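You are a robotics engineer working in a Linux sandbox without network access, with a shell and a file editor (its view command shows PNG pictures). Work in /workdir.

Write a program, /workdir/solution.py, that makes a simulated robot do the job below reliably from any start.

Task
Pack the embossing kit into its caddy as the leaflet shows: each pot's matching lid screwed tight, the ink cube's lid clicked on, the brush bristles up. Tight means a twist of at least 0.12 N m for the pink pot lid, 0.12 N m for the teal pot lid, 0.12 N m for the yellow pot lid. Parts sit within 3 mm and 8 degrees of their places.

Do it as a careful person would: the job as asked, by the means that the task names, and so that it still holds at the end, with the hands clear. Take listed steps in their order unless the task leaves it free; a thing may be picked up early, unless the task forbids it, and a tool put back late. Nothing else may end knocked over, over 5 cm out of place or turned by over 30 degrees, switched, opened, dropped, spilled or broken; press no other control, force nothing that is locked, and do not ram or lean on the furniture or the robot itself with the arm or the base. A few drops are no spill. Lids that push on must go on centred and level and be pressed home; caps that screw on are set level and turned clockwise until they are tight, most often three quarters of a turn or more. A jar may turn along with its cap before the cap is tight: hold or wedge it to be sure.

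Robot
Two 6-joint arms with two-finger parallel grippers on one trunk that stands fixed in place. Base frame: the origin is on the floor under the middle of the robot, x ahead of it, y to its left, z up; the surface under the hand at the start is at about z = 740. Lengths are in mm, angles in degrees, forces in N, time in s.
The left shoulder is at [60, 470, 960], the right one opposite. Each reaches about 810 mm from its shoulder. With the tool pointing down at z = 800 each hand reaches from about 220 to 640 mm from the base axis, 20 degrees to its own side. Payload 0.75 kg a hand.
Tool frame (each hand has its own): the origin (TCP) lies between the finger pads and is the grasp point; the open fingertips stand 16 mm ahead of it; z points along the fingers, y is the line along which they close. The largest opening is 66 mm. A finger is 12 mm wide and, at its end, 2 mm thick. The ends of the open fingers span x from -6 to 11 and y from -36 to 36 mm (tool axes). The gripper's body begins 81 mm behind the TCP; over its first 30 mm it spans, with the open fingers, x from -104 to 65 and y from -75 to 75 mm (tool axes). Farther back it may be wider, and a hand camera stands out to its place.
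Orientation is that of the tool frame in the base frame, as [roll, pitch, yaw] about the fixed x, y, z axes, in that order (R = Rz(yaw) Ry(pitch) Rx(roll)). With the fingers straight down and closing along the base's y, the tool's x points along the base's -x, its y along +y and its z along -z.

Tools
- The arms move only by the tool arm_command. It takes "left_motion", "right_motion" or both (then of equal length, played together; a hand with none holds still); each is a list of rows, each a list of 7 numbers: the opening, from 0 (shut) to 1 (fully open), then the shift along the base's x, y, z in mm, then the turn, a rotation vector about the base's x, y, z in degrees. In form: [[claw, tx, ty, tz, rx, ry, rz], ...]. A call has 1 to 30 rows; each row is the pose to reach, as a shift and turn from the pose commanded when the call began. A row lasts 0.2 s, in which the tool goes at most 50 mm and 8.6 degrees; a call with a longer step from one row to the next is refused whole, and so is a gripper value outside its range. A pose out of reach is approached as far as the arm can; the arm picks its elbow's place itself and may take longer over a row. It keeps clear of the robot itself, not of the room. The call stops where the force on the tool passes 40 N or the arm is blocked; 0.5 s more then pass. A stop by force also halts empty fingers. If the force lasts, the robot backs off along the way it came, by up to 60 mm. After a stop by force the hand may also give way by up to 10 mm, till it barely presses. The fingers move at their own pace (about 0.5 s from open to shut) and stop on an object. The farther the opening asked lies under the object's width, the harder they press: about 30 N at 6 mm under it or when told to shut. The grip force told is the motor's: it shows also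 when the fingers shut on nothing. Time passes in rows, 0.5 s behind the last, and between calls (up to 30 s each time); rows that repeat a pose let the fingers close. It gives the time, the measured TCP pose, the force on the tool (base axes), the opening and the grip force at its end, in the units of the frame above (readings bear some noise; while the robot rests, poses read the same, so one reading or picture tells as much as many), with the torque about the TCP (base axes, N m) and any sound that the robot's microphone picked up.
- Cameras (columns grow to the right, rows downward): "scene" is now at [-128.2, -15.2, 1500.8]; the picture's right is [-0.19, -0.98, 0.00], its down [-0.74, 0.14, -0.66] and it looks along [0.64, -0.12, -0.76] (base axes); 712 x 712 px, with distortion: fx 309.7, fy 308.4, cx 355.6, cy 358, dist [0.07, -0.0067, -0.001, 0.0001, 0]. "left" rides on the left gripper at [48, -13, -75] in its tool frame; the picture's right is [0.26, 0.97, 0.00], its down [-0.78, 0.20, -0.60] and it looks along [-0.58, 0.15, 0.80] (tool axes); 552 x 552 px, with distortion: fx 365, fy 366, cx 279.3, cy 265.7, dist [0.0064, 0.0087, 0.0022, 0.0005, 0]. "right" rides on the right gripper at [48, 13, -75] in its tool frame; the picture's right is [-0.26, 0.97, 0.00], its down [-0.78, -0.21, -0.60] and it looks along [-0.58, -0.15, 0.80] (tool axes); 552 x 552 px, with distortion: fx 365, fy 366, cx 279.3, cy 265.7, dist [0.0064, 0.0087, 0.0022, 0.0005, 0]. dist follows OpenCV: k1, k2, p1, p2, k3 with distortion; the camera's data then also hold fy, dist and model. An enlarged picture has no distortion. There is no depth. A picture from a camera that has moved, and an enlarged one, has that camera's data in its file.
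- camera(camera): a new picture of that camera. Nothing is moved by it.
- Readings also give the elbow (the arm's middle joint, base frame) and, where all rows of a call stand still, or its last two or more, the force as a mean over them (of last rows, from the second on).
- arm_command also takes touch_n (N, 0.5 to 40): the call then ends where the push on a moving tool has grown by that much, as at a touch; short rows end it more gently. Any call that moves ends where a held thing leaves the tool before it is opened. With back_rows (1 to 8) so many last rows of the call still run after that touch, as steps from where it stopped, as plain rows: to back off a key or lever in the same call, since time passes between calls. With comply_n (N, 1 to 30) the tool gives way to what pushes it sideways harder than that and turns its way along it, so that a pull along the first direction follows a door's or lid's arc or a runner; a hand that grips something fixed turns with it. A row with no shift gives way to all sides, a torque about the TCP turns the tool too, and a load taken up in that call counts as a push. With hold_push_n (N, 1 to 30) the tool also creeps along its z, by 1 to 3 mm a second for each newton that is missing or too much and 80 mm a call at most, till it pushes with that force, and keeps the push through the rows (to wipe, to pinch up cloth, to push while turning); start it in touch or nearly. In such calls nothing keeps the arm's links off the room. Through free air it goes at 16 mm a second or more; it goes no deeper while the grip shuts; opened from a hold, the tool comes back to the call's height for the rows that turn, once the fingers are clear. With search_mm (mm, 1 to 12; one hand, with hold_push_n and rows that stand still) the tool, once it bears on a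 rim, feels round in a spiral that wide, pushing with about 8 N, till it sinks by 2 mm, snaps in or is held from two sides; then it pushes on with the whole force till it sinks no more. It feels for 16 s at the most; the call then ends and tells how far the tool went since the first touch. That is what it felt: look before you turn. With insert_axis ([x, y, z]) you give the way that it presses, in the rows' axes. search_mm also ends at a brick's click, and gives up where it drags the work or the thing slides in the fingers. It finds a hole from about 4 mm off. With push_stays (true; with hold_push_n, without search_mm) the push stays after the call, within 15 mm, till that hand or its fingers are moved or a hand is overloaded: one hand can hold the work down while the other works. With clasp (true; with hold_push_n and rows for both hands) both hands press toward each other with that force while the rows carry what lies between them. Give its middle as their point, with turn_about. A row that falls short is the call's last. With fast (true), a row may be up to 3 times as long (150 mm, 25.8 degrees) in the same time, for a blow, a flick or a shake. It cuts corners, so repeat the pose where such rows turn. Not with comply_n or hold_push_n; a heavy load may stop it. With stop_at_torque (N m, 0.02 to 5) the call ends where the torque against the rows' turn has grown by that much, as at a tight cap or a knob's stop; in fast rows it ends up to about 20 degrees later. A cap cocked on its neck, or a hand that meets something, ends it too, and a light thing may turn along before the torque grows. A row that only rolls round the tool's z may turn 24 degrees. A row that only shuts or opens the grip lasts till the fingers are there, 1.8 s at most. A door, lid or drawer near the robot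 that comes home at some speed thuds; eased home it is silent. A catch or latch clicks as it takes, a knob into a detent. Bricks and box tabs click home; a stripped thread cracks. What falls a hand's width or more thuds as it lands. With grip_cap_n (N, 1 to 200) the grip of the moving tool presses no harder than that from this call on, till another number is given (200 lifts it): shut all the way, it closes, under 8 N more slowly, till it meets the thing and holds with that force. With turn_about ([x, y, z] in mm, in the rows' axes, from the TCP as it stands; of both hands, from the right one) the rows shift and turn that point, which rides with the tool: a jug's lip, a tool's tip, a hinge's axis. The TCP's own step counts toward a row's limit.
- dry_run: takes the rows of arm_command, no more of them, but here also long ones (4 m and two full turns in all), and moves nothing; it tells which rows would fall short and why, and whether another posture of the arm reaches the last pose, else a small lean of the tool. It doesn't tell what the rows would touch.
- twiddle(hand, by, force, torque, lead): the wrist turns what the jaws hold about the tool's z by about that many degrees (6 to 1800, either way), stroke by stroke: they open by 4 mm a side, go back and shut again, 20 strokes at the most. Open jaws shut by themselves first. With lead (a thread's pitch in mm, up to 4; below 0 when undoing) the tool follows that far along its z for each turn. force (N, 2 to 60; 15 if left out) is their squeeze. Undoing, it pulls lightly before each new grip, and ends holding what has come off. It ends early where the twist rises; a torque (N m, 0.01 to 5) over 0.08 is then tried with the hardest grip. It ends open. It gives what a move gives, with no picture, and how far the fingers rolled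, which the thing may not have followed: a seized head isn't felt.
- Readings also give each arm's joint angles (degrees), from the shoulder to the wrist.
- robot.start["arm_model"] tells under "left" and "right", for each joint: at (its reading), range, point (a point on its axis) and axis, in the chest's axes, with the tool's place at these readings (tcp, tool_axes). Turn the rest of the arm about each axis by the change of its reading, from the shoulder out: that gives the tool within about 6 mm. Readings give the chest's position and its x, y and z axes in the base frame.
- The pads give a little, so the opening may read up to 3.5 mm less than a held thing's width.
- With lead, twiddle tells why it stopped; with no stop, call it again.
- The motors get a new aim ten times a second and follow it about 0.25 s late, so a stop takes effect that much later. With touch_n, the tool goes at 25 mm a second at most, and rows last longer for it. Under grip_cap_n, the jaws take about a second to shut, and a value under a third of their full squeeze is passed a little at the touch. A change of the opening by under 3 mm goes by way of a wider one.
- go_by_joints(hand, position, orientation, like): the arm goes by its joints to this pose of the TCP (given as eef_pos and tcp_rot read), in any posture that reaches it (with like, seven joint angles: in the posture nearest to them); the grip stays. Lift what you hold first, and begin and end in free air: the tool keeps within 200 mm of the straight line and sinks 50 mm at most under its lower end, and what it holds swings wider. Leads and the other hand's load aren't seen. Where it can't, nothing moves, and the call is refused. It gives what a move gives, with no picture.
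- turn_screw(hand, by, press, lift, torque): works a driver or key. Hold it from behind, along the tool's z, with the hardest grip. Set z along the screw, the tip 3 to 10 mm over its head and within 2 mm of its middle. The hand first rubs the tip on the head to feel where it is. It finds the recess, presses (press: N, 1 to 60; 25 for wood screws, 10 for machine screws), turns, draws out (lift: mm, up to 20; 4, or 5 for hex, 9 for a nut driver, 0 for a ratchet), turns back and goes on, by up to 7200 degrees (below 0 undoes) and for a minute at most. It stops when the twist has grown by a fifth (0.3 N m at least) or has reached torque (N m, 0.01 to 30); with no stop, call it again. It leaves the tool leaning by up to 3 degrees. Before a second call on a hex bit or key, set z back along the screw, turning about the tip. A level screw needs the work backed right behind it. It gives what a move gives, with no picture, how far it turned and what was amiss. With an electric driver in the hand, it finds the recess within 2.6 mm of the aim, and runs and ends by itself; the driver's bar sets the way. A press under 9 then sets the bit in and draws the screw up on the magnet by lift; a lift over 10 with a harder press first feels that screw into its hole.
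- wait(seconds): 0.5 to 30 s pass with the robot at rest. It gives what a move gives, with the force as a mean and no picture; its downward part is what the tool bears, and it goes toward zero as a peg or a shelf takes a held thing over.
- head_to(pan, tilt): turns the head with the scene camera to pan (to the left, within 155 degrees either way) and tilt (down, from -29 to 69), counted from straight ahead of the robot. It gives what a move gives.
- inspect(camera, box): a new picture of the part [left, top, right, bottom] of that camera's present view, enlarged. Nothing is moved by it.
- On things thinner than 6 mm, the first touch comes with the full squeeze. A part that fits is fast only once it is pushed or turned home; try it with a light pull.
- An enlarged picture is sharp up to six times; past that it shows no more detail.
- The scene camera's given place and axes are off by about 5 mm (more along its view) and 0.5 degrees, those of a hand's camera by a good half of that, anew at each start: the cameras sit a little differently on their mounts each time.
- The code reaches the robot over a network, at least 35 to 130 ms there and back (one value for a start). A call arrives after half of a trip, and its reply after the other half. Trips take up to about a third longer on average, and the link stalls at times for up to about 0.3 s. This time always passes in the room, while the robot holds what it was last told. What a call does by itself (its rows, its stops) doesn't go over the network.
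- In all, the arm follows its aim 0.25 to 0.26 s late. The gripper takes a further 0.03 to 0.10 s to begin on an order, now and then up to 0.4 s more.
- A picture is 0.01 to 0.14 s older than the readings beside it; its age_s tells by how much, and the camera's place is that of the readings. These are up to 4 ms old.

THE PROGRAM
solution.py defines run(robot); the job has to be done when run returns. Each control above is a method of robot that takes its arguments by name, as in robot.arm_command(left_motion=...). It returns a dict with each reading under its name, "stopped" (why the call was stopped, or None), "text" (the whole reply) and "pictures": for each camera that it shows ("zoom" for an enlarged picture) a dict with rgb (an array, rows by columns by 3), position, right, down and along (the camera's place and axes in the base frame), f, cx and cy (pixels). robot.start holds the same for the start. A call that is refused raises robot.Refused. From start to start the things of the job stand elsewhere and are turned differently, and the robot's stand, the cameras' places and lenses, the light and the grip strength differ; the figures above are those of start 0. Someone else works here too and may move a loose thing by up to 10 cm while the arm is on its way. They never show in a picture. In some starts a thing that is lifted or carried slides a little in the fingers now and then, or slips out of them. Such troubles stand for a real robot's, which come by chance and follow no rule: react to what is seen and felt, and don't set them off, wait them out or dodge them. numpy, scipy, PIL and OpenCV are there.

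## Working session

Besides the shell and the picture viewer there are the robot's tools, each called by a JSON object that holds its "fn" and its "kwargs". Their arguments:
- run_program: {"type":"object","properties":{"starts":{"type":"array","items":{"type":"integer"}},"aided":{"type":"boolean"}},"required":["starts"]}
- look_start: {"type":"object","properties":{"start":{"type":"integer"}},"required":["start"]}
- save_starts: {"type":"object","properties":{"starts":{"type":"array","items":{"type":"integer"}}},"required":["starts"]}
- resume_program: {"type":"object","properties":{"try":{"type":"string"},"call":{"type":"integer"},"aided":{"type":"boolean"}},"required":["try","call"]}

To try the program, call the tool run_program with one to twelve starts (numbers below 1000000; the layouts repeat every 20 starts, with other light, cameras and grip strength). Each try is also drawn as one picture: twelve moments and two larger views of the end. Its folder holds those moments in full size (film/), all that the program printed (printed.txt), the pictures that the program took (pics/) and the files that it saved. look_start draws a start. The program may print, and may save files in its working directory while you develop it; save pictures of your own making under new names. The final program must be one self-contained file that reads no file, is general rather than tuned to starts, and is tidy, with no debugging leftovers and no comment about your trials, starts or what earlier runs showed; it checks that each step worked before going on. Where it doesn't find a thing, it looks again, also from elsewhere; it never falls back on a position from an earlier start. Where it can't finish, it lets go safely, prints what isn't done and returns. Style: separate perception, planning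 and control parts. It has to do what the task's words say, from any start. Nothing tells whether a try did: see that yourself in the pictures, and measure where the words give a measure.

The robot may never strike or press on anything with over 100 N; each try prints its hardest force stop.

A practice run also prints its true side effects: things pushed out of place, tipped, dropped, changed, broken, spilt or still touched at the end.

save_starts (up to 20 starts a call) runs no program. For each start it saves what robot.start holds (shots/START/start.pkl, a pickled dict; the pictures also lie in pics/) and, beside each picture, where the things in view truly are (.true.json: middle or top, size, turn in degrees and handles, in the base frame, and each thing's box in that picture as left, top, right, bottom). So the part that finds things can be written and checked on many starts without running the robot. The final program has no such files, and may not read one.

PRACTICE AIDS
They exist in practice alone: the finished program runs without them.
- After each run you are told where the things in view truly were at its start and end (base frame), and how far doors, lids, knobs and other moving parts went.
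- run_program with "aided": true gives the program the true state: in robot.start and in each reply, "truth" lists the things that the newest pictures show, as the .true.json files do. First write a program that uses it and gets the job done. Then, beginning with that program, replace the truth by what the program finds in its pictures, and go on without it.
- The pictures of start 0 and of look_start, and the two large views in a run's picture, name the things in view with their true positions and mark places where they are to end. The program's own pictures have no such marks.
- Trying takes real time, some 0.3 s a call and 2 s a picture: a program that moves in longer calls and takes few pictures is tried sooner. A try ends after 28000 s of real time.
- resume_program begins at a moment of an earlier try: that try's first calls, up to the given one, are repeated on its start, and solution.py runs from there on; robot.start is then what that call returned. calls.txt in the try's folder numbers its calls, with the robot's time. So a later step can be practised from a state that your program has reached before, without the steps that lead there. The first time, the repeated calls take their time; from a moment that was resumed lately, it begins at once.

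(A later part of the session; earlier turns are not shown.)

```bash
cd /workdir && cat src/g_plan.py
```

```text
# ---------------------------------------------------------------- planning

# Joint ranges that keep clear of the stops, the stretched elbow and the straight wrist.
LOWEST, HIGHEST = np.array([-170, -60, 27, -100, 19, -168]), np.array([170, 68, 150, 100, 120, 168])
DOWNWARD = np.diag([-1.0, 1, -1])
MOST_TILT = 62
SLACK = 13          # how much wider than a part the fingers open
BERTH = 10          # the room that is kept on the way


class Hold(NamedTuple):
    """A way to hold a part: with which arm, and the tool's pose in the part's frame."""
    part: Part
    reach: "Reach"
    grasp: np.ndarray
    cost: float = 0.0

    @property
    def cage(self):
        return apply(inverse(self.grasp), self.part.cage)


class Stroke(NamedTuple):
    """A way to turn a lid: with which arm, from which pose relative to the lid's centre, and how far."""
    merit: float
    reach: "Reach"
    start: np.ndarray
    angle: float


def grasp_at(part, pitch):
    """The tool's pose in a part's frame when it holds the part at a slant."""
    slant = np.radians(pitch)
    tip = np.array([PADS[0] + 3 * np.clip(2 * np.sin(slant), -1, 1), 0, FINGERTIP])
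    pinch = tip - part.bite * np.array([np.sin(slant), 0, max(abs(np.cos(slant)), 0.75)])
    return pose(part.grip, turn(-Y * pitch) @ DOWNWARD) @ pose(-pinch)


def touch_at(lid, pitch):
    """The tool's pose in a lid's frame when both fingertips bear on its top at a slant."""
    tip = np.array([np.interp(pitch, [-1, 0, 1], [-1.6, 0, 8.4]), 0, FINGERTIP])
    return pose(-lid.foot, turn(-Y * pitch) @ DOWNWARD) @ pose(-tip)


def way_up(tool):
    """The steepest direction in which the open fingers slide off what is between them."""
    return unit(Z - tool[2, 1] * tool[:3, 1])


def raised(tool, height):
    return nudged(tool, way_up(tool) * height)


class Reach:
    """What one arm can get at, and by which way."""

    def __init__(self, world, model):
        self.world, self.model = world, model
        self.parked = model.joints(pose(model.chain.shoulder + [200, 0, 60], DOWNWARD))

    def balls(self, gap, load=None):
        """Centres and radii of balls that cover the hand, in the tool frame."""
        balls = [(*corner, 0.8 + length / 15) for length in (0, 10, 22, 35, 50, 70) for side in (1, -1)
                 for corner in finger_corners(gap, side, length)[4:]]
        balls += [(x, y, -101, 30) for x in (-15, 15) for y in (-55, 0, 55)]
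        balls += [(52, self.model.mount[1, 3], -82, 24), (-82, 0, -105, 38), (-50, 0, -125, 33),
                  (0, 0, -140, 53), (0, 0, -200, 53)]
        return np.array(balls + ([(*point, 2) for point in load.cage[::6]] if load else []))

    def room(self, tools, balls, *ignored):
        """The free distance round each ball at each pose of the tool."""
        return self.world.distance([apply(tool, balls[:, :3]) for tool in tools], *ignored) - balls[:, 3]

    def strain(self, tool):
        """How awkward a pose of the tool is for the arm; infinite if it can't be taken."""
        tilt = 180 - lean(tool)
        if tilt > MOST_TILT:
            return np.inf
        q = self.model.joints(tool)
        margins = np.minimum(q - LOWEST, HIGHEST - q)
        if margins.min() < 0:
            return np.inf
        return (tilt / 45) ** 2 + 1.5 * np.exp(-margins / [5, 2, 6, 8, 7, 8]).sum() + np.sum((q[[3, 5]] / 250) ** 2)

    def postures(self, tools, part, give):
        """The cost of each pose at a part, and that pose raised by up to so much until the hand is clear."""
        balls, rises = self.balls(part.width + SLACK), np.arange(0, give + 0.1, 0.75)
        for tool in tools:
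            cost = self.strain(tool)
            if cost < np.inf:
                room = self.room([raised(tool, rise) for rise in (*rises, give + 4, 25)], balls, part)
                clear = room[:-2].min(1) > 0
                rise = rises[np.argmax(clear)]
                cost += rise / 6 + np.exp(-room[-2:].min() / 2.5) if clear.any() else np.inf
                tool = raised(tool, rise)
            yield cost, tool

    def posture(self, hold, frame, give, near=None):
        """The cost and the tool's pose of the best way to hold a part in a pose, preferably near another."""
        options = self.postures([frame @ like @ hold.grasp for like in hold.part.likes], hold.part, give)
        if near is not None:
            options = [(cost + np.linalg.norm(step_between(near, tool)[3:]) / 15, tool) for cost, tool in options]
        return min(options, key=lambda option: option[0])

    def joints(self, tool):
        return np.clip(self.model.joints(tool), LOWEST - 3, HIGHEST + 1)

    def path(self, start, goal, gap, load=None, berth=BERTH):
        """Joint angles that lead up, across and down again, no higher than is needed."""
        ends, balls = [self.model.tool(start), self.model.tool(goal)], self.balls(gap, load)
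        for level in min(end[2, 3] for end in ends) + np.arange(0, 330, 12):
            up, down = ([q, *(self.joints(raised(end, rise)) for rise in np.arange(level - end[2, 3], 0.1, -12)[::-1])]
                        for q, end in zip((start, goal), ends))
            across = np.linspace(up[-1], down[-1], int(np.abs((down[-1] - up[-1]) / [1, 1, 2, 3, 3, 6]).max()) + 2)
            if self.room(map(self.model.tool, across), balls).min() > berth:
                return np.array([*up, *across, *down[::-1]])
        raise Setback(f"the {self.model.side} hand has no free way")

    def viewpoint(self, tool, point, gap, load=None):
        """Joint angles at which the hand, turned as in a pose, sees a point past its fingers and its load."""
        ahead, distance = (20, 110) if load else (2, 55)
        for more in range(0, 150, 10):
            q = self.joints(pose(point, tool[:3, :3]) @ pose([-ahead, 0, -distance - more]))
            if self.room([self.model.tool(q)], self.balls(gap, load)).min() > BERTH + 4:
                return q
        raise Setback(f"the {self.model.side} hand has no place to look from")

    def lookouts(self, point, distance):
        """Joint angles from which the camera sees a point, each as unlike those before it as can be."""
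        aiming = pose(-Z * distance, turn(-X * 14)) @ inverse(self.model.mount)
        tools = [pose(point, turn(Z * bearing) @ turn(Y * slant) @ DOWNWARD @ turn(Z * roll)) @ aiming
                 for bearing, slant, roll in grid(range(0, 360, 30), (5, 25, 45), range(0, 360, 30))]
        tools = sorted((tool for tool in tools if self.strain(tool) < 2), key=self.strain)
        rooms = self.room(tools, self.balls(OPENING)).min(1) if tools else []
        options = np.array([self.joints(tool) for tool, room in zip(tools, rooms) if room > 45])
        unlike = np.full(len(options), np.inf)
        for _ in options:
            q = options[np.argmax(unlike)]
            unlike = np.minimum(unlike, np.linalg.norm((options - q) * [2, 2, 1, 1, 1, 0.6], axis=1))
            yield q

    def strokes(self, lid):
        """For each slant of the hand, its longest clockwise turn on a lid."""
        for pitch in range(-40, 60, 10):
            tools = [pose(lid.frame[:3, 3], turn(-Z * yaw)) @ touch_at(lid, pitch) for yaw in range(0, 360, 5)]
            free = np.array([cost < np.inf for cost, _ in self.postures(tools, lid, 0)])
            joints = np.array([self.model.joints(tool) for tool in tools])
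            steps = np.roll(joints, -1, 0) - joints
            # The shoulder must not rise in a stroke: its friction would upset the pressure on the lid.
            smooth = free & np.roll(free, -1) & (np.abs(steps).max(1) < 15) & (steps[:, 1] > -0.15)
            runs = [np.argmin(np.roll(smooth, -first)) for first in range(len(tools))]
            angle = min(5 * max(runs) - 10, 280)
            first = (np.argmax(runs) + (5 * max(runs) - angle) // 10) % len(tools)
            if angle >= 20:
                merit = min(angle, 100) - 1.2 * abs(pitch) - 5 * self.strain(tools[(first + angle // 10) % len(tools)])
                yield Stroke(merit, self, nudged(tools[first], -lid.frame[:3, 3]), angle)

    def turning(self, lid, stroke, angle, force):
        """The joint angles of a stroke, the slower the firmer it is. The hand rolls ahead as the fingers bend."""
        shares = np.linspace(0, angle, int(angle * force / 70) + 2)
        return np.array([self.joints(pose(lid.frame[:3, 3], turn(-Z * share)) @ stroke.start
                                     @ pose(rotation=turn(Z * min(share, force) / 2))) for share in shares])


TAKING, LEAVING = 3, 6      # how far above its best height a part may be gripped, and let go


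def all_holds(part, reaches):
    return [Hold(part, reach, grasp_at(part, pitch), min(((pitch - part.pitch) / (25 if part.pitch else 90)) ** 2, 3))
            for reach in reaches for pitch in range(-180, 180, 10)]


def usable(holds, frame, give):
    """Those holds that also work with the part in this pose, the cheapest first."""
    holds = [hold._replace(cost=hold.cost + hold.reach.posture(hold, frame, give)[0]) for hold in holds]
    return sorted((hold for hold in holds if hold.cost < np.inf), key=lambda hold: hold.cost)


def free_spots(world, part, reaches, count):
    """Bare spots of the board that lie well for some arms."""
    spots = apply(world.board.frame, grid(range(-110, 111, 20), range(-320, 321, 20), [world.board.height / 2]))
    room = world.distance(spots + Z * 10, world.board, part, table=False)
    span = np.array([np.linalg.norm((spots - reach.model.chain.shoulder)[:, :2], axis=1) for reach in reaches])
    merit = np.where(room > part.radius + 12, room - np.abs(span - 480).max(0) / 3, -np.inf)
    for _ in range(count):
        best = spots[np.argmax(merit)]
        if merit.max() > -np.inf:
            yield best
        merit[np.linalg.norm(spots - best, axis=1) < 50] = -np.inf


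def route(world, reaches, holds, direct=True):
    """The best of some holds, and where to set the part down on its way; None if it goes straight to its place."""
    part, place = holds[0].part, world.place_of(holds[0].part)
    moves = [(hold.cost, hold, None) for hold in usable(holds, place, LEAVING)[:1] if direct]
    if moves and moves[0][0] < 4:
        return moves[0][1:]
    onward = usable(all_holds(part, reaches), place, LEAVING)
    spots = [*free_spots(world, part, [holds[0].reach, onward[0].reach], 5)] if onward else []
    upright = [part.resting(spot, turn(Z * yaw)) for spot in spots for yaw in range(0, 1 if part.round else 90, 30)]
    lying = [part.resting(spot, turn(Z * yaw) @ turn(Y * 90)) for spot in spots[:3] for yaw in range(0, 360, 30)]
    if part is world.brush:
        upright = world.sockets(part)[1:]
    for rests in (upright, lying):
        for rest in rests:
            for arrival in usable(holds, rest, LEAVING)[:1]:
                moves += [(arrival.cost + hold.cost + 2, arrival, rest) for hold in usable(onward, rest, TAKING)[:1]]
        if moves:
            return min(moves, key=lambda move: move[0])[1:]
        onward += [hold for rest in upright[:2] for hold in usable(all_holds(part, reaches), rest, LEAVING)]
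    raise Setback(f"the {part.name} can't be brought to its place")
```

```bash
cd /workdir && cat x/e4.py && cat src/a_base.py && cat build.py
```

```text
def xstroke(job,lid,force=25,apart=30,roll=0,angle=45,ramp=10,parts=4,K=(43,265,430,140,140,20),rows=16):
    STIFFNESS[:]=K
    stroke=max((s for r in job.hand_of for s in r.strokes(lid)),key=lambda s:s.merit); hand=job.hand_of[stroke.reach]; arm=hand.arm
    for h in job.hands:
        if h is not hand: h.park()
    angle=min(angle,stroke.angle)
    arm.opening=OPENING; hand.inspect(lid,stroke.start,lid.frame[:3,3])
    tips=hand.come_down(nudged(stroke.start,lid.frame[:3,3]),lid.frame[:3,3]-lid.foot,apart)
    shares=np.linspace(0,angle,rows+1)
    path=np.array([hand.reach.joints(pose(lid.frame[:3,3],turn(-Z*s))@stroke.start@pose(rotation=turn(Z*roll*min(s/ramp,1)))) for s in shares]); path=path-path[0]+arm.joints
    l0,p0=tru(lid)[1],tru(lid.under)[1]; r0=REL0[lid.name]; t0=apply(arm.tool,tips); a0=tru(lid)[0]; c0=tru(job.world.caddy)[0]
    rad=unit(np.r_[(t0-arm.model.chain.shoulder)[:2],0]); B=np.array([rad,np.cross(Z,rad),Z])
    log(f'XX {lid.name} {show(stroke)} force {force} apart {apart} roll {roll} K {K}')
    def note(tag,q):
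        log(f'XX   {tag:5} lid {(l0-tru(lid)[1]+20)%360-20:.0f} pot {(p0-tru(lid.under)[1]+20)%360-20:.0f} rel {360+(tru(lid.under)[1]-tru(lid)[1]-r0)%360:.0f} tilt {tru(lid)[2]} at {(B@(tru(lid)[0]-a0))[:2].round()} cad {(B@(tru(job.world.caddy)[0]-c0))[:2].round()} tip {(B@(apply(arm.tool,tips)-t0)).round(1)} ylev {np.degrees(arm.tool[2,1]):.1f} dq {(arm.joints-q).round(1)} Fz {arm.reading("ft_force")[2]:.0f} M6 {arm.reading("moment")@pose_read(arm.reply,arm.side)[:3,2]:.2f}')
    try:
        arm.press(tips,force,path[:1]); note('press',path[0]); n=rows//parts
        for i in range(0,rows,n):
            arm.play([q+arm.lag(q,path[-1]-path[0]+1.5)+force*arm.yielding(q,tips) for q in path[i+1:i+n+1]],rest=1); note(f'{shares[i+n]:.0f}',path[i+n])
    except Setback as e: log('XX   stop',str(e)[:80])
    arm.press(tips,0,[min(path,key=lambda q:np.linalg.norm(q-arm.joints))]); note('eased',path[-1])
    hand.let_go(lid)
REL0={'pink lid':230,'teal lid':110,'yellow lid':152}
"""Pack the embossing kit into its caddy."""
import contextlib
import copy
import itertools
import re
from collections import Counter
from typing import NamedTuple

import numpy as np
import cv2
from scipy.optimize import least_squares
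from scipy.spatial.transform import Rotation

X, Y, Z = np.eye(3)
COMPASS = np.array([[np.cos(angle), np.sin(angle)] for angle in np.arange(16) * np.pi / 8])


class Setback(Exception):
    """A step went wrong; the job goes on with a new look at the table."""


def unit(v):
    v = np.asarray(v, float)
    return v / (np.linalg.norm(v, axis=-1, keepdims=True) + 1e-12)


def grid(*ranges):
    return np.array([*itertools.product(*ranges)], float)


def turn(vector):
    """Rotation matrix of a rotation vector in degrees."""
    return cv2.Rodrigues(np.radians(np.asarray(vector, float)))[0]


def turn_of(matrix):
    return Rotation.from_matrix(matrix[:3, :3]).as_rotvec(degrees=True)


def pose(position=(0, 0, 0), rotation=np.eye(3)):
    result = np.eye(4)
    result[:3, :3], result[:3, 3] = rotation, position
    return result


def inverse(frame):
    return pose(-frame[:3, :3].T @ frame[:3, 3], frame[:3, :3].T)


def apply(frame, points):
    return np.asarray(points, float) @ frame[:3, :3].T + frame[:3, 3]


def nudged(frame, step):
    """The frame shifted by step[:3] and turned about its own origin by step[3:], in outer axes."""
    step = np.r_[step, np.zeros(6 - len(step))]
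    return pose(frame[:3, 3] + step[:3], turn(step[3:]) @ frame[:3, :3])


def step_between(start, goal):
    """The step for which nudged(start, step) is the goal."""
    return np.r_[goal[:3, 3] - start[:3, 3], turn_of(goal[:3, :3] @ start[:3, :3].T)]


def about(point, vector):
    """The motion that turns about a point."""
    return pose(point, turn(vector)) @ pose(-point)


def lean(frame):
    """The angle between a frame's z axis and the vertical."""
    return np.degrees(np.arccos(np.clip(frame[2, 2], -1, 1)))
"""build.py final | dev [steps=N] [resume=TRY:CALL] [extra=file]"""
import sys,glob,base64
s=''.join(open(f).read() for f in sorted(glob.glob('src/*.py')))
if sys.argv[1]=='dev':
    s+=open('dev.py').read()
    for a in sys.argv[2:]:
        k,v=a.split('=')
        if k=='steps': s+=f'G.stop_steps={v}\n'
        if k=='resume':
            t,c=v.split(':'); s+=f'G.resume={base64.b64encode(open(f"runs/{t}/state_{c}.pkl","rb").read())!r}\n'
        if k=='extra': s+=open(v).read()
compile(s,'solution.py','exec'); open('solution.py','w').write(s); print(len(s.splitlines()),'lines')
```

```bash
cd /workdir && cat src/b_kin.py src/c_shapes.py
```

```text
# ---------------------------------------------------------------- kinematics

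FLANGE = np.array([[0.0, 0, 1], [0, 1, 0], [-1, 0, 0]])     # tool axes when the arm points straight ahead


class Chain:
    """An arm with a spherical wrist. Angles count the same way round for both arms."""

    def __init__(self, model, chest):
        points = np.array(model["point"]) + chest
        self.shoulder = points[1]
        upper = points[3] - points[1]
        self.upper = np.linalg.norm(upper)
        self.fore = np.linalg.norm(points[5] - points[3])
        self.hand = np.linalg.norm(np.array(model["tcp"]) + chest - points[5])
        outward = np.cross(model["axis"][1], Z)
        self.crook = np.degrees(np.arctan2(upper @ outward, upper[2])) - model["at"][1]

    def links(self, q):
        """The joints' axes, a point on each, and the tool's pose."""
        rotation, axes = np.eye(3), []
        for axis, angle in zip((Z, Y, Y, X, Y, X), q - np.array([0, 0, 90, 0, 0, 0])):
            axes.append(rotation @ axis)
            rotation = rotation @ turn(axis * angle)
        elbow = self.shoulder + turn(axes[1] * (q[1] + self.crook)) @ Z * self.upper
        wrist = elbow + axes[3] * self.fore
        points = [self.shoulder, self.shoulder, elbow, wrist, wrist, wrist]
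        return np.array(axes), np.array(points), pose(wrist + axes[5] * self.hand, rotation @ FLANGE)

    def forward(self, q):
        return self.links(q)[2]

    def solve(self, frame, reserve=0.2):
        """Joint angles for a tool pose, with the elbow up, the wrist bent down and some reach in reserve."""
        x, y, z = frame[:3, 3] - frame[:3, 2] * self.hand - self.shoulder
        span = np.clip(np.linalg.norm([x, y, z]), 50, self.upper + self.fore - reserve)
        at_shoulder = np.arccos((self.upper ** 2 + span ** 2 - self.fore ** 2) / (2 * self.upper * span))
        at_wrist = np.arccos((self.fore ** 2 + span ** 2 - self.upper ** 2) / (2 * self.fore * span))
        rise = np.arctan2(z, np.hypot(x, y))
        waist, lift, pitch = np.degrees([np.arctan2(y, x), np.pi / 2 - rise - at_shoulder, at_wrist - rise])
        lift -= self.crook
        rest = (turn(Z * waist) @ turn(Y * pitch)).T @ frame[:3, :3] @ FLANGE.T
        wrist = [np.arctan2(rest[1, 0], -rest[2, 0]), np.arccos(np.clip(rest[0, 0], -1, 1)),
                 np.arctan2(rest[0, 1], rest[0, 2])]
        return np.r_[waist, lift, pitch - lift + 90, np.degrees(wrist)]

    def slopes(self, q, point):
        """Shift of a point of the tool and turn of the tool per degree of each joint."""
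        axes, points, tool = self.links(q)
        return np.r_[np.radians(np.cross(axes, apply(tool, point) - points)).T, axes.T]


def pose_read(reply, side):
    rotation = Rotation.from_euler("xyz", reply[f"{side}_tcp_rot"], degrees=True)
    return pose(reply[f"{side}_eef_pos"], rotation.as_matrix())


def pose_of_camera(picture):
    axes = np.array([picture["right"], picture["down"], picture["along"]]).T
    return pose(picture["position"], Rotation.from_matrix(axes).as_matrix())


class ArmModel:
    """Where tool and hand camera truly are at given joint readings."""

    ERROR_SIZES = np.array([1.2, 0.7, 0.7, 3, 3, 4] + [12, 12, 3] + [3] * 3 + [0.4] * 3)

    def __init__(self, start, side):
        self.side = side
        self.chain = Chain(start["arm_model"][side], np.array(start["chest position"]))
        self.mount = inverse(pose_read(start, side)) @ pose_of_camera(start["pictures"][side])
        self.errors = np.zeros(15)      # of the joints' zeros, the shoulder's place and the camera's mount

    def tool(self, q):
        return nudged(self.chain.forward(q + self.errors[:6]), self.errors[6:9])

    def camera(self, q):
        return self.tool(q) @ nudged(self.mount, self.errors[9:])

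    def joints(self, tool):
        return self.chain.solve(nudged(tool, -self.errors[6:9]), 4) - self.errors[:6]

    def joints_for_shift(self, q, point, shift, joints, facing=None):
        """Joint angles that shift a point of the tool with some joints only, turning the tool least."""
        q, weights = q.copy(), np.array([10, 10, 10, 1, 1, 3])
        place = apply(self.tool(q), point) + shift
        facing = self.tool(q) if facing is None else facing
        for _ in range(3):
            miss = np.r_[place - apply(self.tool(q), point), step_between(self.tool(q), facing)[3:]]
            slopes = self.chain.slopes(q + self.errors[:6], point)[:, joints]
            q[joints] += np.linalg.lstsq(slopes * weights[:, None], miss * weights, rcond=None)[0]
        return q


# ---------------------------------------------------------------- perception: what the things look like

TABLE = 740.0
OPENING = 66.0
OTHER, PINK, TEAL, YELLOW, BLACK, WHITE, GREY, BROWN, RED, WOOD, SLATE, UNSEEN = range(12)
POWDERS = {"pink": PINK, "teal": TEAL, "yellow": YELLOW}

# The mix of red, green and blue that rises at an edge of each colour; all zero stands for any change.
ANY_CHANGE, BRIGHTER = np.zeros(3), np.ones(3) / 3
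RISING = {PINK: (0.6, -1, 0.4), TEAL: (-1, 0.5, 0.5), YELLOW: (-0.3, 1.3, -1), BLACK: -BRIGHTER,
          WHITE: (0, 0.3, 0.7), BROWN: -BRIGHTER, RED: (0.9, -1.2, 0), WOOD: (1, 0, -1), SLATE: (-1, 0, 1)}

# How a colour that is seen (column) bears out a colour that is expected (row).
BEARS_OUT = 2 * np.eye(12) - 1
BEARS_OUT[:, UNSEEN] = BEARS_OUT[OTHER] = 0
BEARS_OUT[[BLACK, SLATE], GREY] = 0
BEARS_OUT[np.ix_([PINK, TEAL, YELLOW], [WHITE, GREY, BLACK])] = 0.2, 0.2, 0
BEARS_OUT[WHITE, GREY] = 0.7
BEARS_OUT[GREY, WHITE] = 1
BEARS_OUT[GREY, [SLATE, WOOD]] = BEARS_OUT[BROWN, [BLACK, RED]] = 0
BEARS_OUT[RED, BROWN] = 0.7
BEARS_OUT[YELLOW, WOOD] = BEARS_OUT[PINK, BROWN] = 0


def edge(points, tangents, inward, rising, weight=1.0):
    """Rows of edge samples: place, direction, the way in which a colour mix rises, that mix, and a weight."""
    rows = np.empty((len(points), 13))
    rows[:, :3], rows[:, 3:6], rows[:, 6:9], rows[:, 9:12], rows[:, 12] = points, tangents, inward, rising, weight
    return rows


def spread_over(low, high, spacing):
    count = max(1, round((high - low) / spacing))
    return low + (np.arange(count) + 0.5) / count * (high - low)


class Solid:
    """An upright cylinder (given one width) or box (given two) between two heights."""

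    def __init__(self, width, low, high, colour=OTHER, at=(0, 0), top=None, weight=1.0, shaded=False):
        self.round = np.isscalar(width)
        self.half = np.r_[np.broadcast_to(width, 2), high - low] / 2
        self.centre = np.r_[at, (low + high) / 2]
        self.colour, self.top, self.weight = colour, top or colour, weight
        self.shaded = shaded        # whether a hand's shadow may take its colour away
        self.spacing = max(2.2, self.half[:2].max() / 18)
        self.corners = self.contour()
        following = np.roll(self.corners, -1, 0)
        self.rim, self.tangents = (self.corners + following) / 2, unit(following - self.corners)
        self.outward = np.cross(self.tangents, Z)

    def contour(self):
        if self.round:
            angle = spread_over(0, 2 * np.pi, self.spacing / self.half[0])
            return np.c_[np.cos(angle), np.sin(angle), 0 * angle] * self.half[0]
        corners = np.array([[1, 1, 0], [-1, 1, 0], [-1, -1, 0], [1, -1, 0], [1, 1, 0]]) * self.half
        return np.vstack([np.linspace(a, b, int(np.linalg.norm(b - a) / self.spacing) + 1, endpoint=False)
                          for a, b in zip(corners, corners[1:])])

    def distance(self, points):
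        local = np.abs(points - self.centre)
        if self.round:
            local = np.stack([np.hypot(local[..., 0], local[..., 1]), local[..., 2]], -1)
        beyond = local - self.half[-local.shape[-1]:]
        return np.sqrt(np.sum(np.maximum(beyond, 0) ** 2, -1)) + np.minimum(beyond.max(-1), 0)

    def blocks(self, points, eye, margin=0.0):
        """Which of the points it hides from the eye, when widened by a margin."""
        start, way = points - self.centre, eye - points + 1e-9
        half = self.half + [margin, margin, 0]
        near, far = np.sort([(-half - start) / way, (half - start) / way], 0)
        if self.round:
            a, b, c = (np.sum(u[:, :2] * v[:, :2], 1) for u, v in ((way, way), (start, way), (start, start)))
            root = np.sqrt(np.maximum(b * b - a * (c - half[0] ** 2), 0))
            near[:, :2], far[:, :2] = ((-b - root) / a)[:, None], ((-b + root) / a)[:, None]
        return far.min(1) > np.maximum(near.max(1), 1e-5)

    def side_faces(self, eye):
        return np.sum((eye - self.centre - self.rim) * self.outward, 1) > 0

    def top_edge(self, rising, weight):
        return edge(self.centre + self.rim + Z * self.half, self.tangents, -self.outward, rising, weight)

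    def edges(self, eye):
        """Samples along its outline and creases as the eye sees them."""
        faces, rows = self.side_faces(eye), []
        rising = {} if self.shaded and np.linalg.norm(eye) < 130 else RISING
        side = rising.get(self.colour, ANY_CHANGE)
        for normal, colour in ((Z, self.top), (-Z, self.colour)):
            points = self.centre + self.rim + normal * self.half
            if (eye - points[0]) @ normal > 0:
                rows.append(edge(points, self.tangents, -self.outward, rising.get(colour, ANY_CHANGE), self.weight))
                if self.half[2] < 1:
                    rows[-1][:, 12] *= min(1, 3 * unit(eye - self.centre) @ normal)
                elif colour == self.colour:
                    rows[-1][faces, 9:] = np.r_[ANY_CHANGE, 0.3 * self.weight]
            elif self.half[2] > 1:
                rows.append(edge(points, self.tangents, -normal, side, self.weight)[faces])
        if self.half[2] > 1:
            heights = spread_over(-self.half[2], self.half[2], self.spacing)[:, None] * Z
            rows += [edge(self.centre + corner + heights, Z, -unit(corner), side, self.weight)
                     for corner in self.corners[faces != np.roll(faces, 1)]]
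        return np.vstack(rows + [np.empty((0, 13))])

    def skin(self, spacing):
        """Rows of samples of its surface: place, normal and colour."""
        contour = self.corners[:, :2].astype(np.float32)
        spots = grid(*(spread_over(-half, half, spacing) for half in self.half[:2]))
        inside = [(x, y, 0) for x, y in spots if cv2.pointPolygonTest(contour, (x, y), True) > 0.6]
        rows = [np.r_[point + normal * self.half, normal, colour]
                for normal, colour in ((Z, self.top), (-Z, self.colour)) for point in inside]
        if self.half[2] > spacing / 4:
            rows += [np.r_[self.rim[i] + z * Z, self.outward[i], self.colour]
                     for i in spread_over(0, len(self.rim), spacing / self.spacing).astype(int)
                     for z in spread_over(-self.half[2], self.half[2], spacing)]
        return np.reshape(rows, (-1, 7)) + np.r_[self.centre, np.zeros(4)]

    def cage(self):
        """Points on its two rims and round its middle."""
        return np.vstack([self.centre + self.corners + share * Z * self.half for share in (-1, 0, 1)])


class Flower(Solid):
    """The eight petals printed on the ink cube's lid."""

    def contour(self):
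        angle = np.arange(64) * np.pi / 32
        radius = self.half[0] * np.tile([1, 0.96, 0.87, 0.75, 0.62, 0.75, 0.87, 0.96], 8)
        return np.c_[np.cos(angle), np.sin(angle), 0 * angle] * radius[:, None]


class Thing:
    """A thing on the table: the solids that are seen, those that are touched, and its believed pose."""

    def __init__(self, name, solids, hull=None):
        self.name, self.solids, self.hull = name, solids, hull or solids[:1]
        self.height = max(solid.centre[2] + solid.half[2] for solid in self.hull)
        for solid in {*self.solids, *self.hull}:
            solid.centre[2] -= self.height / 2
        self.colour, self.round, self.breadth = solids[0].top, self.hull[0].round, 2 * self.hull[0].half[0]
        self.cage = np.vstack([solid.cage() for solid in self.hull])
        self.radius = np.linalg.norm(self.cage, axis=1).max()
        self.skins = [solid.skin(1.5 * solids[0].spacing) for solid in solids]
        self.frame = None

    def distance(self, points):
        local = apply(inverse(self.frame), points)
        return np.min([solid.distance(local) for solid in self.hull], 0)

    def blocks(self, points, eye):
        local, eye = apply(inverse(self.frame), points + Z), apply(inverse(self.frame), eye)
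        return np.any([solid.blocks(local, eye, 1.5) for solid in self.solids], 0)

    def unhidden(self, groups, eye):
        """Of each solid's samples, those that the thing's other solids leave in view."""
        for solid, rows in zip(self.solids, groups):
            for other in self.solids:
                if other is not solid:
                    rows = rows[~other.blocks(rows[:, :3], eye)]
            yield rows

    def edges(self, eye):
        rows = np.vstack([*self.unhidden([solid.edges(eye) for solid in self.solids], eye)])
        return rows[rows[:, 12] > 0]

    def skin(self, eye):
        facing = [rows[np.sum((eye - rows[:, :3]) * rows[:, 3:6], 1) > 0] for rows in self.skins]
        return np.vstack([*self.unhidden(facing, eye)])

    def resting(self, spot, attitude):
        return pose(spot - Z * (self.cage @ attitude[2]).min(), attitude)

    def attitudes(self):
        """The ways in which it may be found turned."""
        return [turn(Z * yaw) for yaw in range(0, 180, 10)]

    def fallen_attitudes(self):
        return []


class Leaflet(Thing):
    LEAN = 63

    def __init__(self):
        super().__init__("leaflet", [Solid((297, 420), 0, 1.5, WHITE)])

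    def attitudes(self):
        return [turn(Z * yaw) @ turn(-Y * self.LEAN) for yaw in range(-40, 41, 10)]


class Caddy(Thing):
    FLOOR = -4.0
    WELLS = {PINK: (-70, 31), TEAL: (0, 31), YELLOW: (70, 31)}
    POCKET, BRUSH_HOLE = (-36, -33), (70, -33)

    def __init__(self):
        super().__init__("caddy", [Solid((216, 130), 0, 22, WOOD, weight=0.7),
                                   Solid((56.4, 30.4), 22, 22.5, WHITE, (24, -35.05), weight=0.7)])
        holes = [(41.5, at) for at in self.WELLS.values()]
        holes += [(np.full(2, 41.6), self.POCKET), (14.6, self.BRUSH_HOLE)]
        self.throats = [Solid(width, self.FLOOR, 9.7, at=at) for width, at in holes]
        self.mouths = [Solid(width + 0.8, 10.9, 11, at=at) for width, at in holes]
        self.spots = [Solid(31.6, self.FLOOR, self.FLOOR + 0.6, colour, at) for colour, at in self.WELLS.items()]

    def edges(self, eye):
        rows = [super().edges(eye)]
        rows += [hole.top_edge(-BRIGHTER, 0.4)[~hole.side_faces(eye)] for hole in self.throats]
        rows += [hole.top_edge(-BRIGHTER, 0.4)[hole.side_faces(eye)] for hole in self.mouths]
        for spot, mouth in zip(self.spots, self.mouths):
            ring = spot.top_edge(RISING[spot.colour], 1)
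            rows.append(ring[mouth.blocks(ring[:, :3], eye, -2)])
        return np.vstack(rows)

    def attitudes(self):
        return [turn(Z * yaw) for yaw in range(0, 360, 15)]


class Part(Thing):
    """A part of the kit. It belongs with its foot at a place of the caddy, perhaps on top of another part."""

    def __init__(self, name, solids, hull, place, entry, grip, bite=4.4, pitch=0, under=None):
        super().__init__(name, solids, hull)
        self.place, self.under = np.array(place) + Z * self.height / 2, under
        self.foot = -Z * self.height / 2
        self.entry = entry                      # how far above its place it meets the rim
        self.grip = self.foot + Z * grip        # where it is held
        self.bite = bite                        # how far the fingertips reach past that
        self.pitch = pitch                      # the slant at which it is best held
        self.width = 2 * min(self.hull, key=lambda solid: solid.distance(self.grip)).half[1]
        self.likes = [pose(rotation=turn(Z * yaw)) for yaw in range(0, 360, 15 if self.round else 90)]
        self.fastened = False                   # of a lid: whether it is screwed tight or clicked on
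        self.turned = 0                         # of a screw lid: how far it has been turned on its pot,
        self.heights = []                       # and how high it was seen before each stroke

    def attitudes(self):
        return [turn(Z * yaw) for yaw in range(0, 1 if self.round else 90, 10)]

    def fallen_attitudes(self):
        tips = [180 * Y, *(np.r_[17 * bearing, 0] for bearing in COMPASS[::2])]
        return ([turn(tip) @ attitude for tip in tips for attitude in self.attitudes()[::2]]
                + [turn(Z * yaw) @ turn(Y * 90) for yaw in range(0, 360, 15)])

    def nearest_like(self, frame, other):
        """Of the poses in which it looks as it does in this one, that which is nearest to another."""
        return max((frame @ like for like in self.likes), key=lambda same: np.sum(same[:3, :3] * other[:3, :3]))


def make_pot(name, colour):
    solids = [Solid(37.3, 3.4, 36, colour, weight=0.5), Solid(32, 33, 44.3, colour, weight=0.4, shaded=True),
              Solid(35.5, 47.6, 47.9, GREY, weight=0.6), Solid(26.1, 47.9, 48, colour, weight=1.5)]
    pot = Part(f"{name} pot", solids, [Solid(40, 0, 38), Solid(36, 38, 48)],
               (*Caddy.WELLS[colour], Caddy.FLOOR), entry=15, grip=25, bite=7.4)
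    beside_label = np.abs(pot.skins[0][:, 2]) > 8
    pot.skins[0] = pot.skins[0][beside_label]
    return pot


def make_lid(name, pot):
    return Part(f"{name} lid", [Solid(42.6, 0.7, 11.5, pot.colour)], [Solid(43, 0, 12)],
                (*Caddy.WELLS[pot.colour], Caddy.FLOOR + 39), entry=9, grip=5.5, under=pot)


def make_cube():
    solids = [Solid((39, 39), 0, 23, BLACK), Solid((36.6, 36.6), 23, 26.3, BLACK, weight=0.2),
              Solid((32.5, 32.5), 26.3, 28.4, WHITE, weight=1.5, shaded=True)]
    return Part("ink cube", solids, solids, (*Caddy.POCKET, Caddy.FLOOR), entry=15, grip=17)


def make_cube_lid(cube):
    solids = [Solid((40.6, 40.6), 0, 12, GREY, top=WHITE), Flower(27.7, 12, 12.1, BLACK)]
    return Part("ink cube lid", solids, None, (*Caddy.POCKET, Caddy.FLOOR + 22), entry=7, grip=5.5, under=cube)


def make_brush():
    solids = [Solid(13.3, 0, 59, BROWN), Solid(13.9, 59, 76, GREY, weight=0.5),
              Solid(16, 76, 94, WOOD, weight=0), Solid(10, 94, 99, WOOD, weight=0)]
    return Part("brush", solids, solids, (*Caddy.BRUSH_HOLE, Caddy.FLOOR), entry=15, grip=68, pitch=30)


FINGERTIP = 15.4


def finger_corners(gap, side, length=35.4):
    """The corners of a finger's wedge in the tool frame: four at the tip, four farther back."""
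    tip = np.array([[-1.6, 0, FINGERTIP], [8.4, 0, FINGERTIP], [8.4, 1.2, FINGERTIP], [-1.6, 1.2, FINGERTIP]])
    root = np.array([[-13.8, 3.2, -20], [12, 3.2, -20], [15.7, 15.9, -20], [-13.8, 15.9, -20]])
    return (np.vstack([tip, tip + (root - tip) * length / 35.4]) + Y * gap / 2) * [1, side, 1]


def finger_edges(gap, eye):
    """Samples along the outlines of both fingers."""
    faces = [(0, 1, 2, 3), (0, 1, 5, 4), (1, 2, 6, 5), (2, 3, 7, 6), (3, 0, 4, 7)]
    rows = []
    for side in (1, -1):
        corners, seen = finger_corners(gap, side), {}
        for face in faces:
            a, b, c, d = corners[list(face)]
            normal, middle = np.cross(c - a, d - b), (a + b + c + d) / 4
            seen[face] = (normal @ (middle - corners.mean(0))) * (normal @ (eye - middle)) > 0
        for one, other in itertools.combinations(faces, 2):
            if set(one) & set(other) and seen[one] != seen[other]:
                a, b = corners[list(set(one) & set(other))]
                shares = spread_over(0.05, 0.95, 1.5 / np.linalg.norm(b - a))[:, None]
                rows.append(edge(a + shares * (b - a), unit(b - a), unit(corners.mean(0) - (a + b) / 2), -BRIGHTER))
    return np.vstack(rows)
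```

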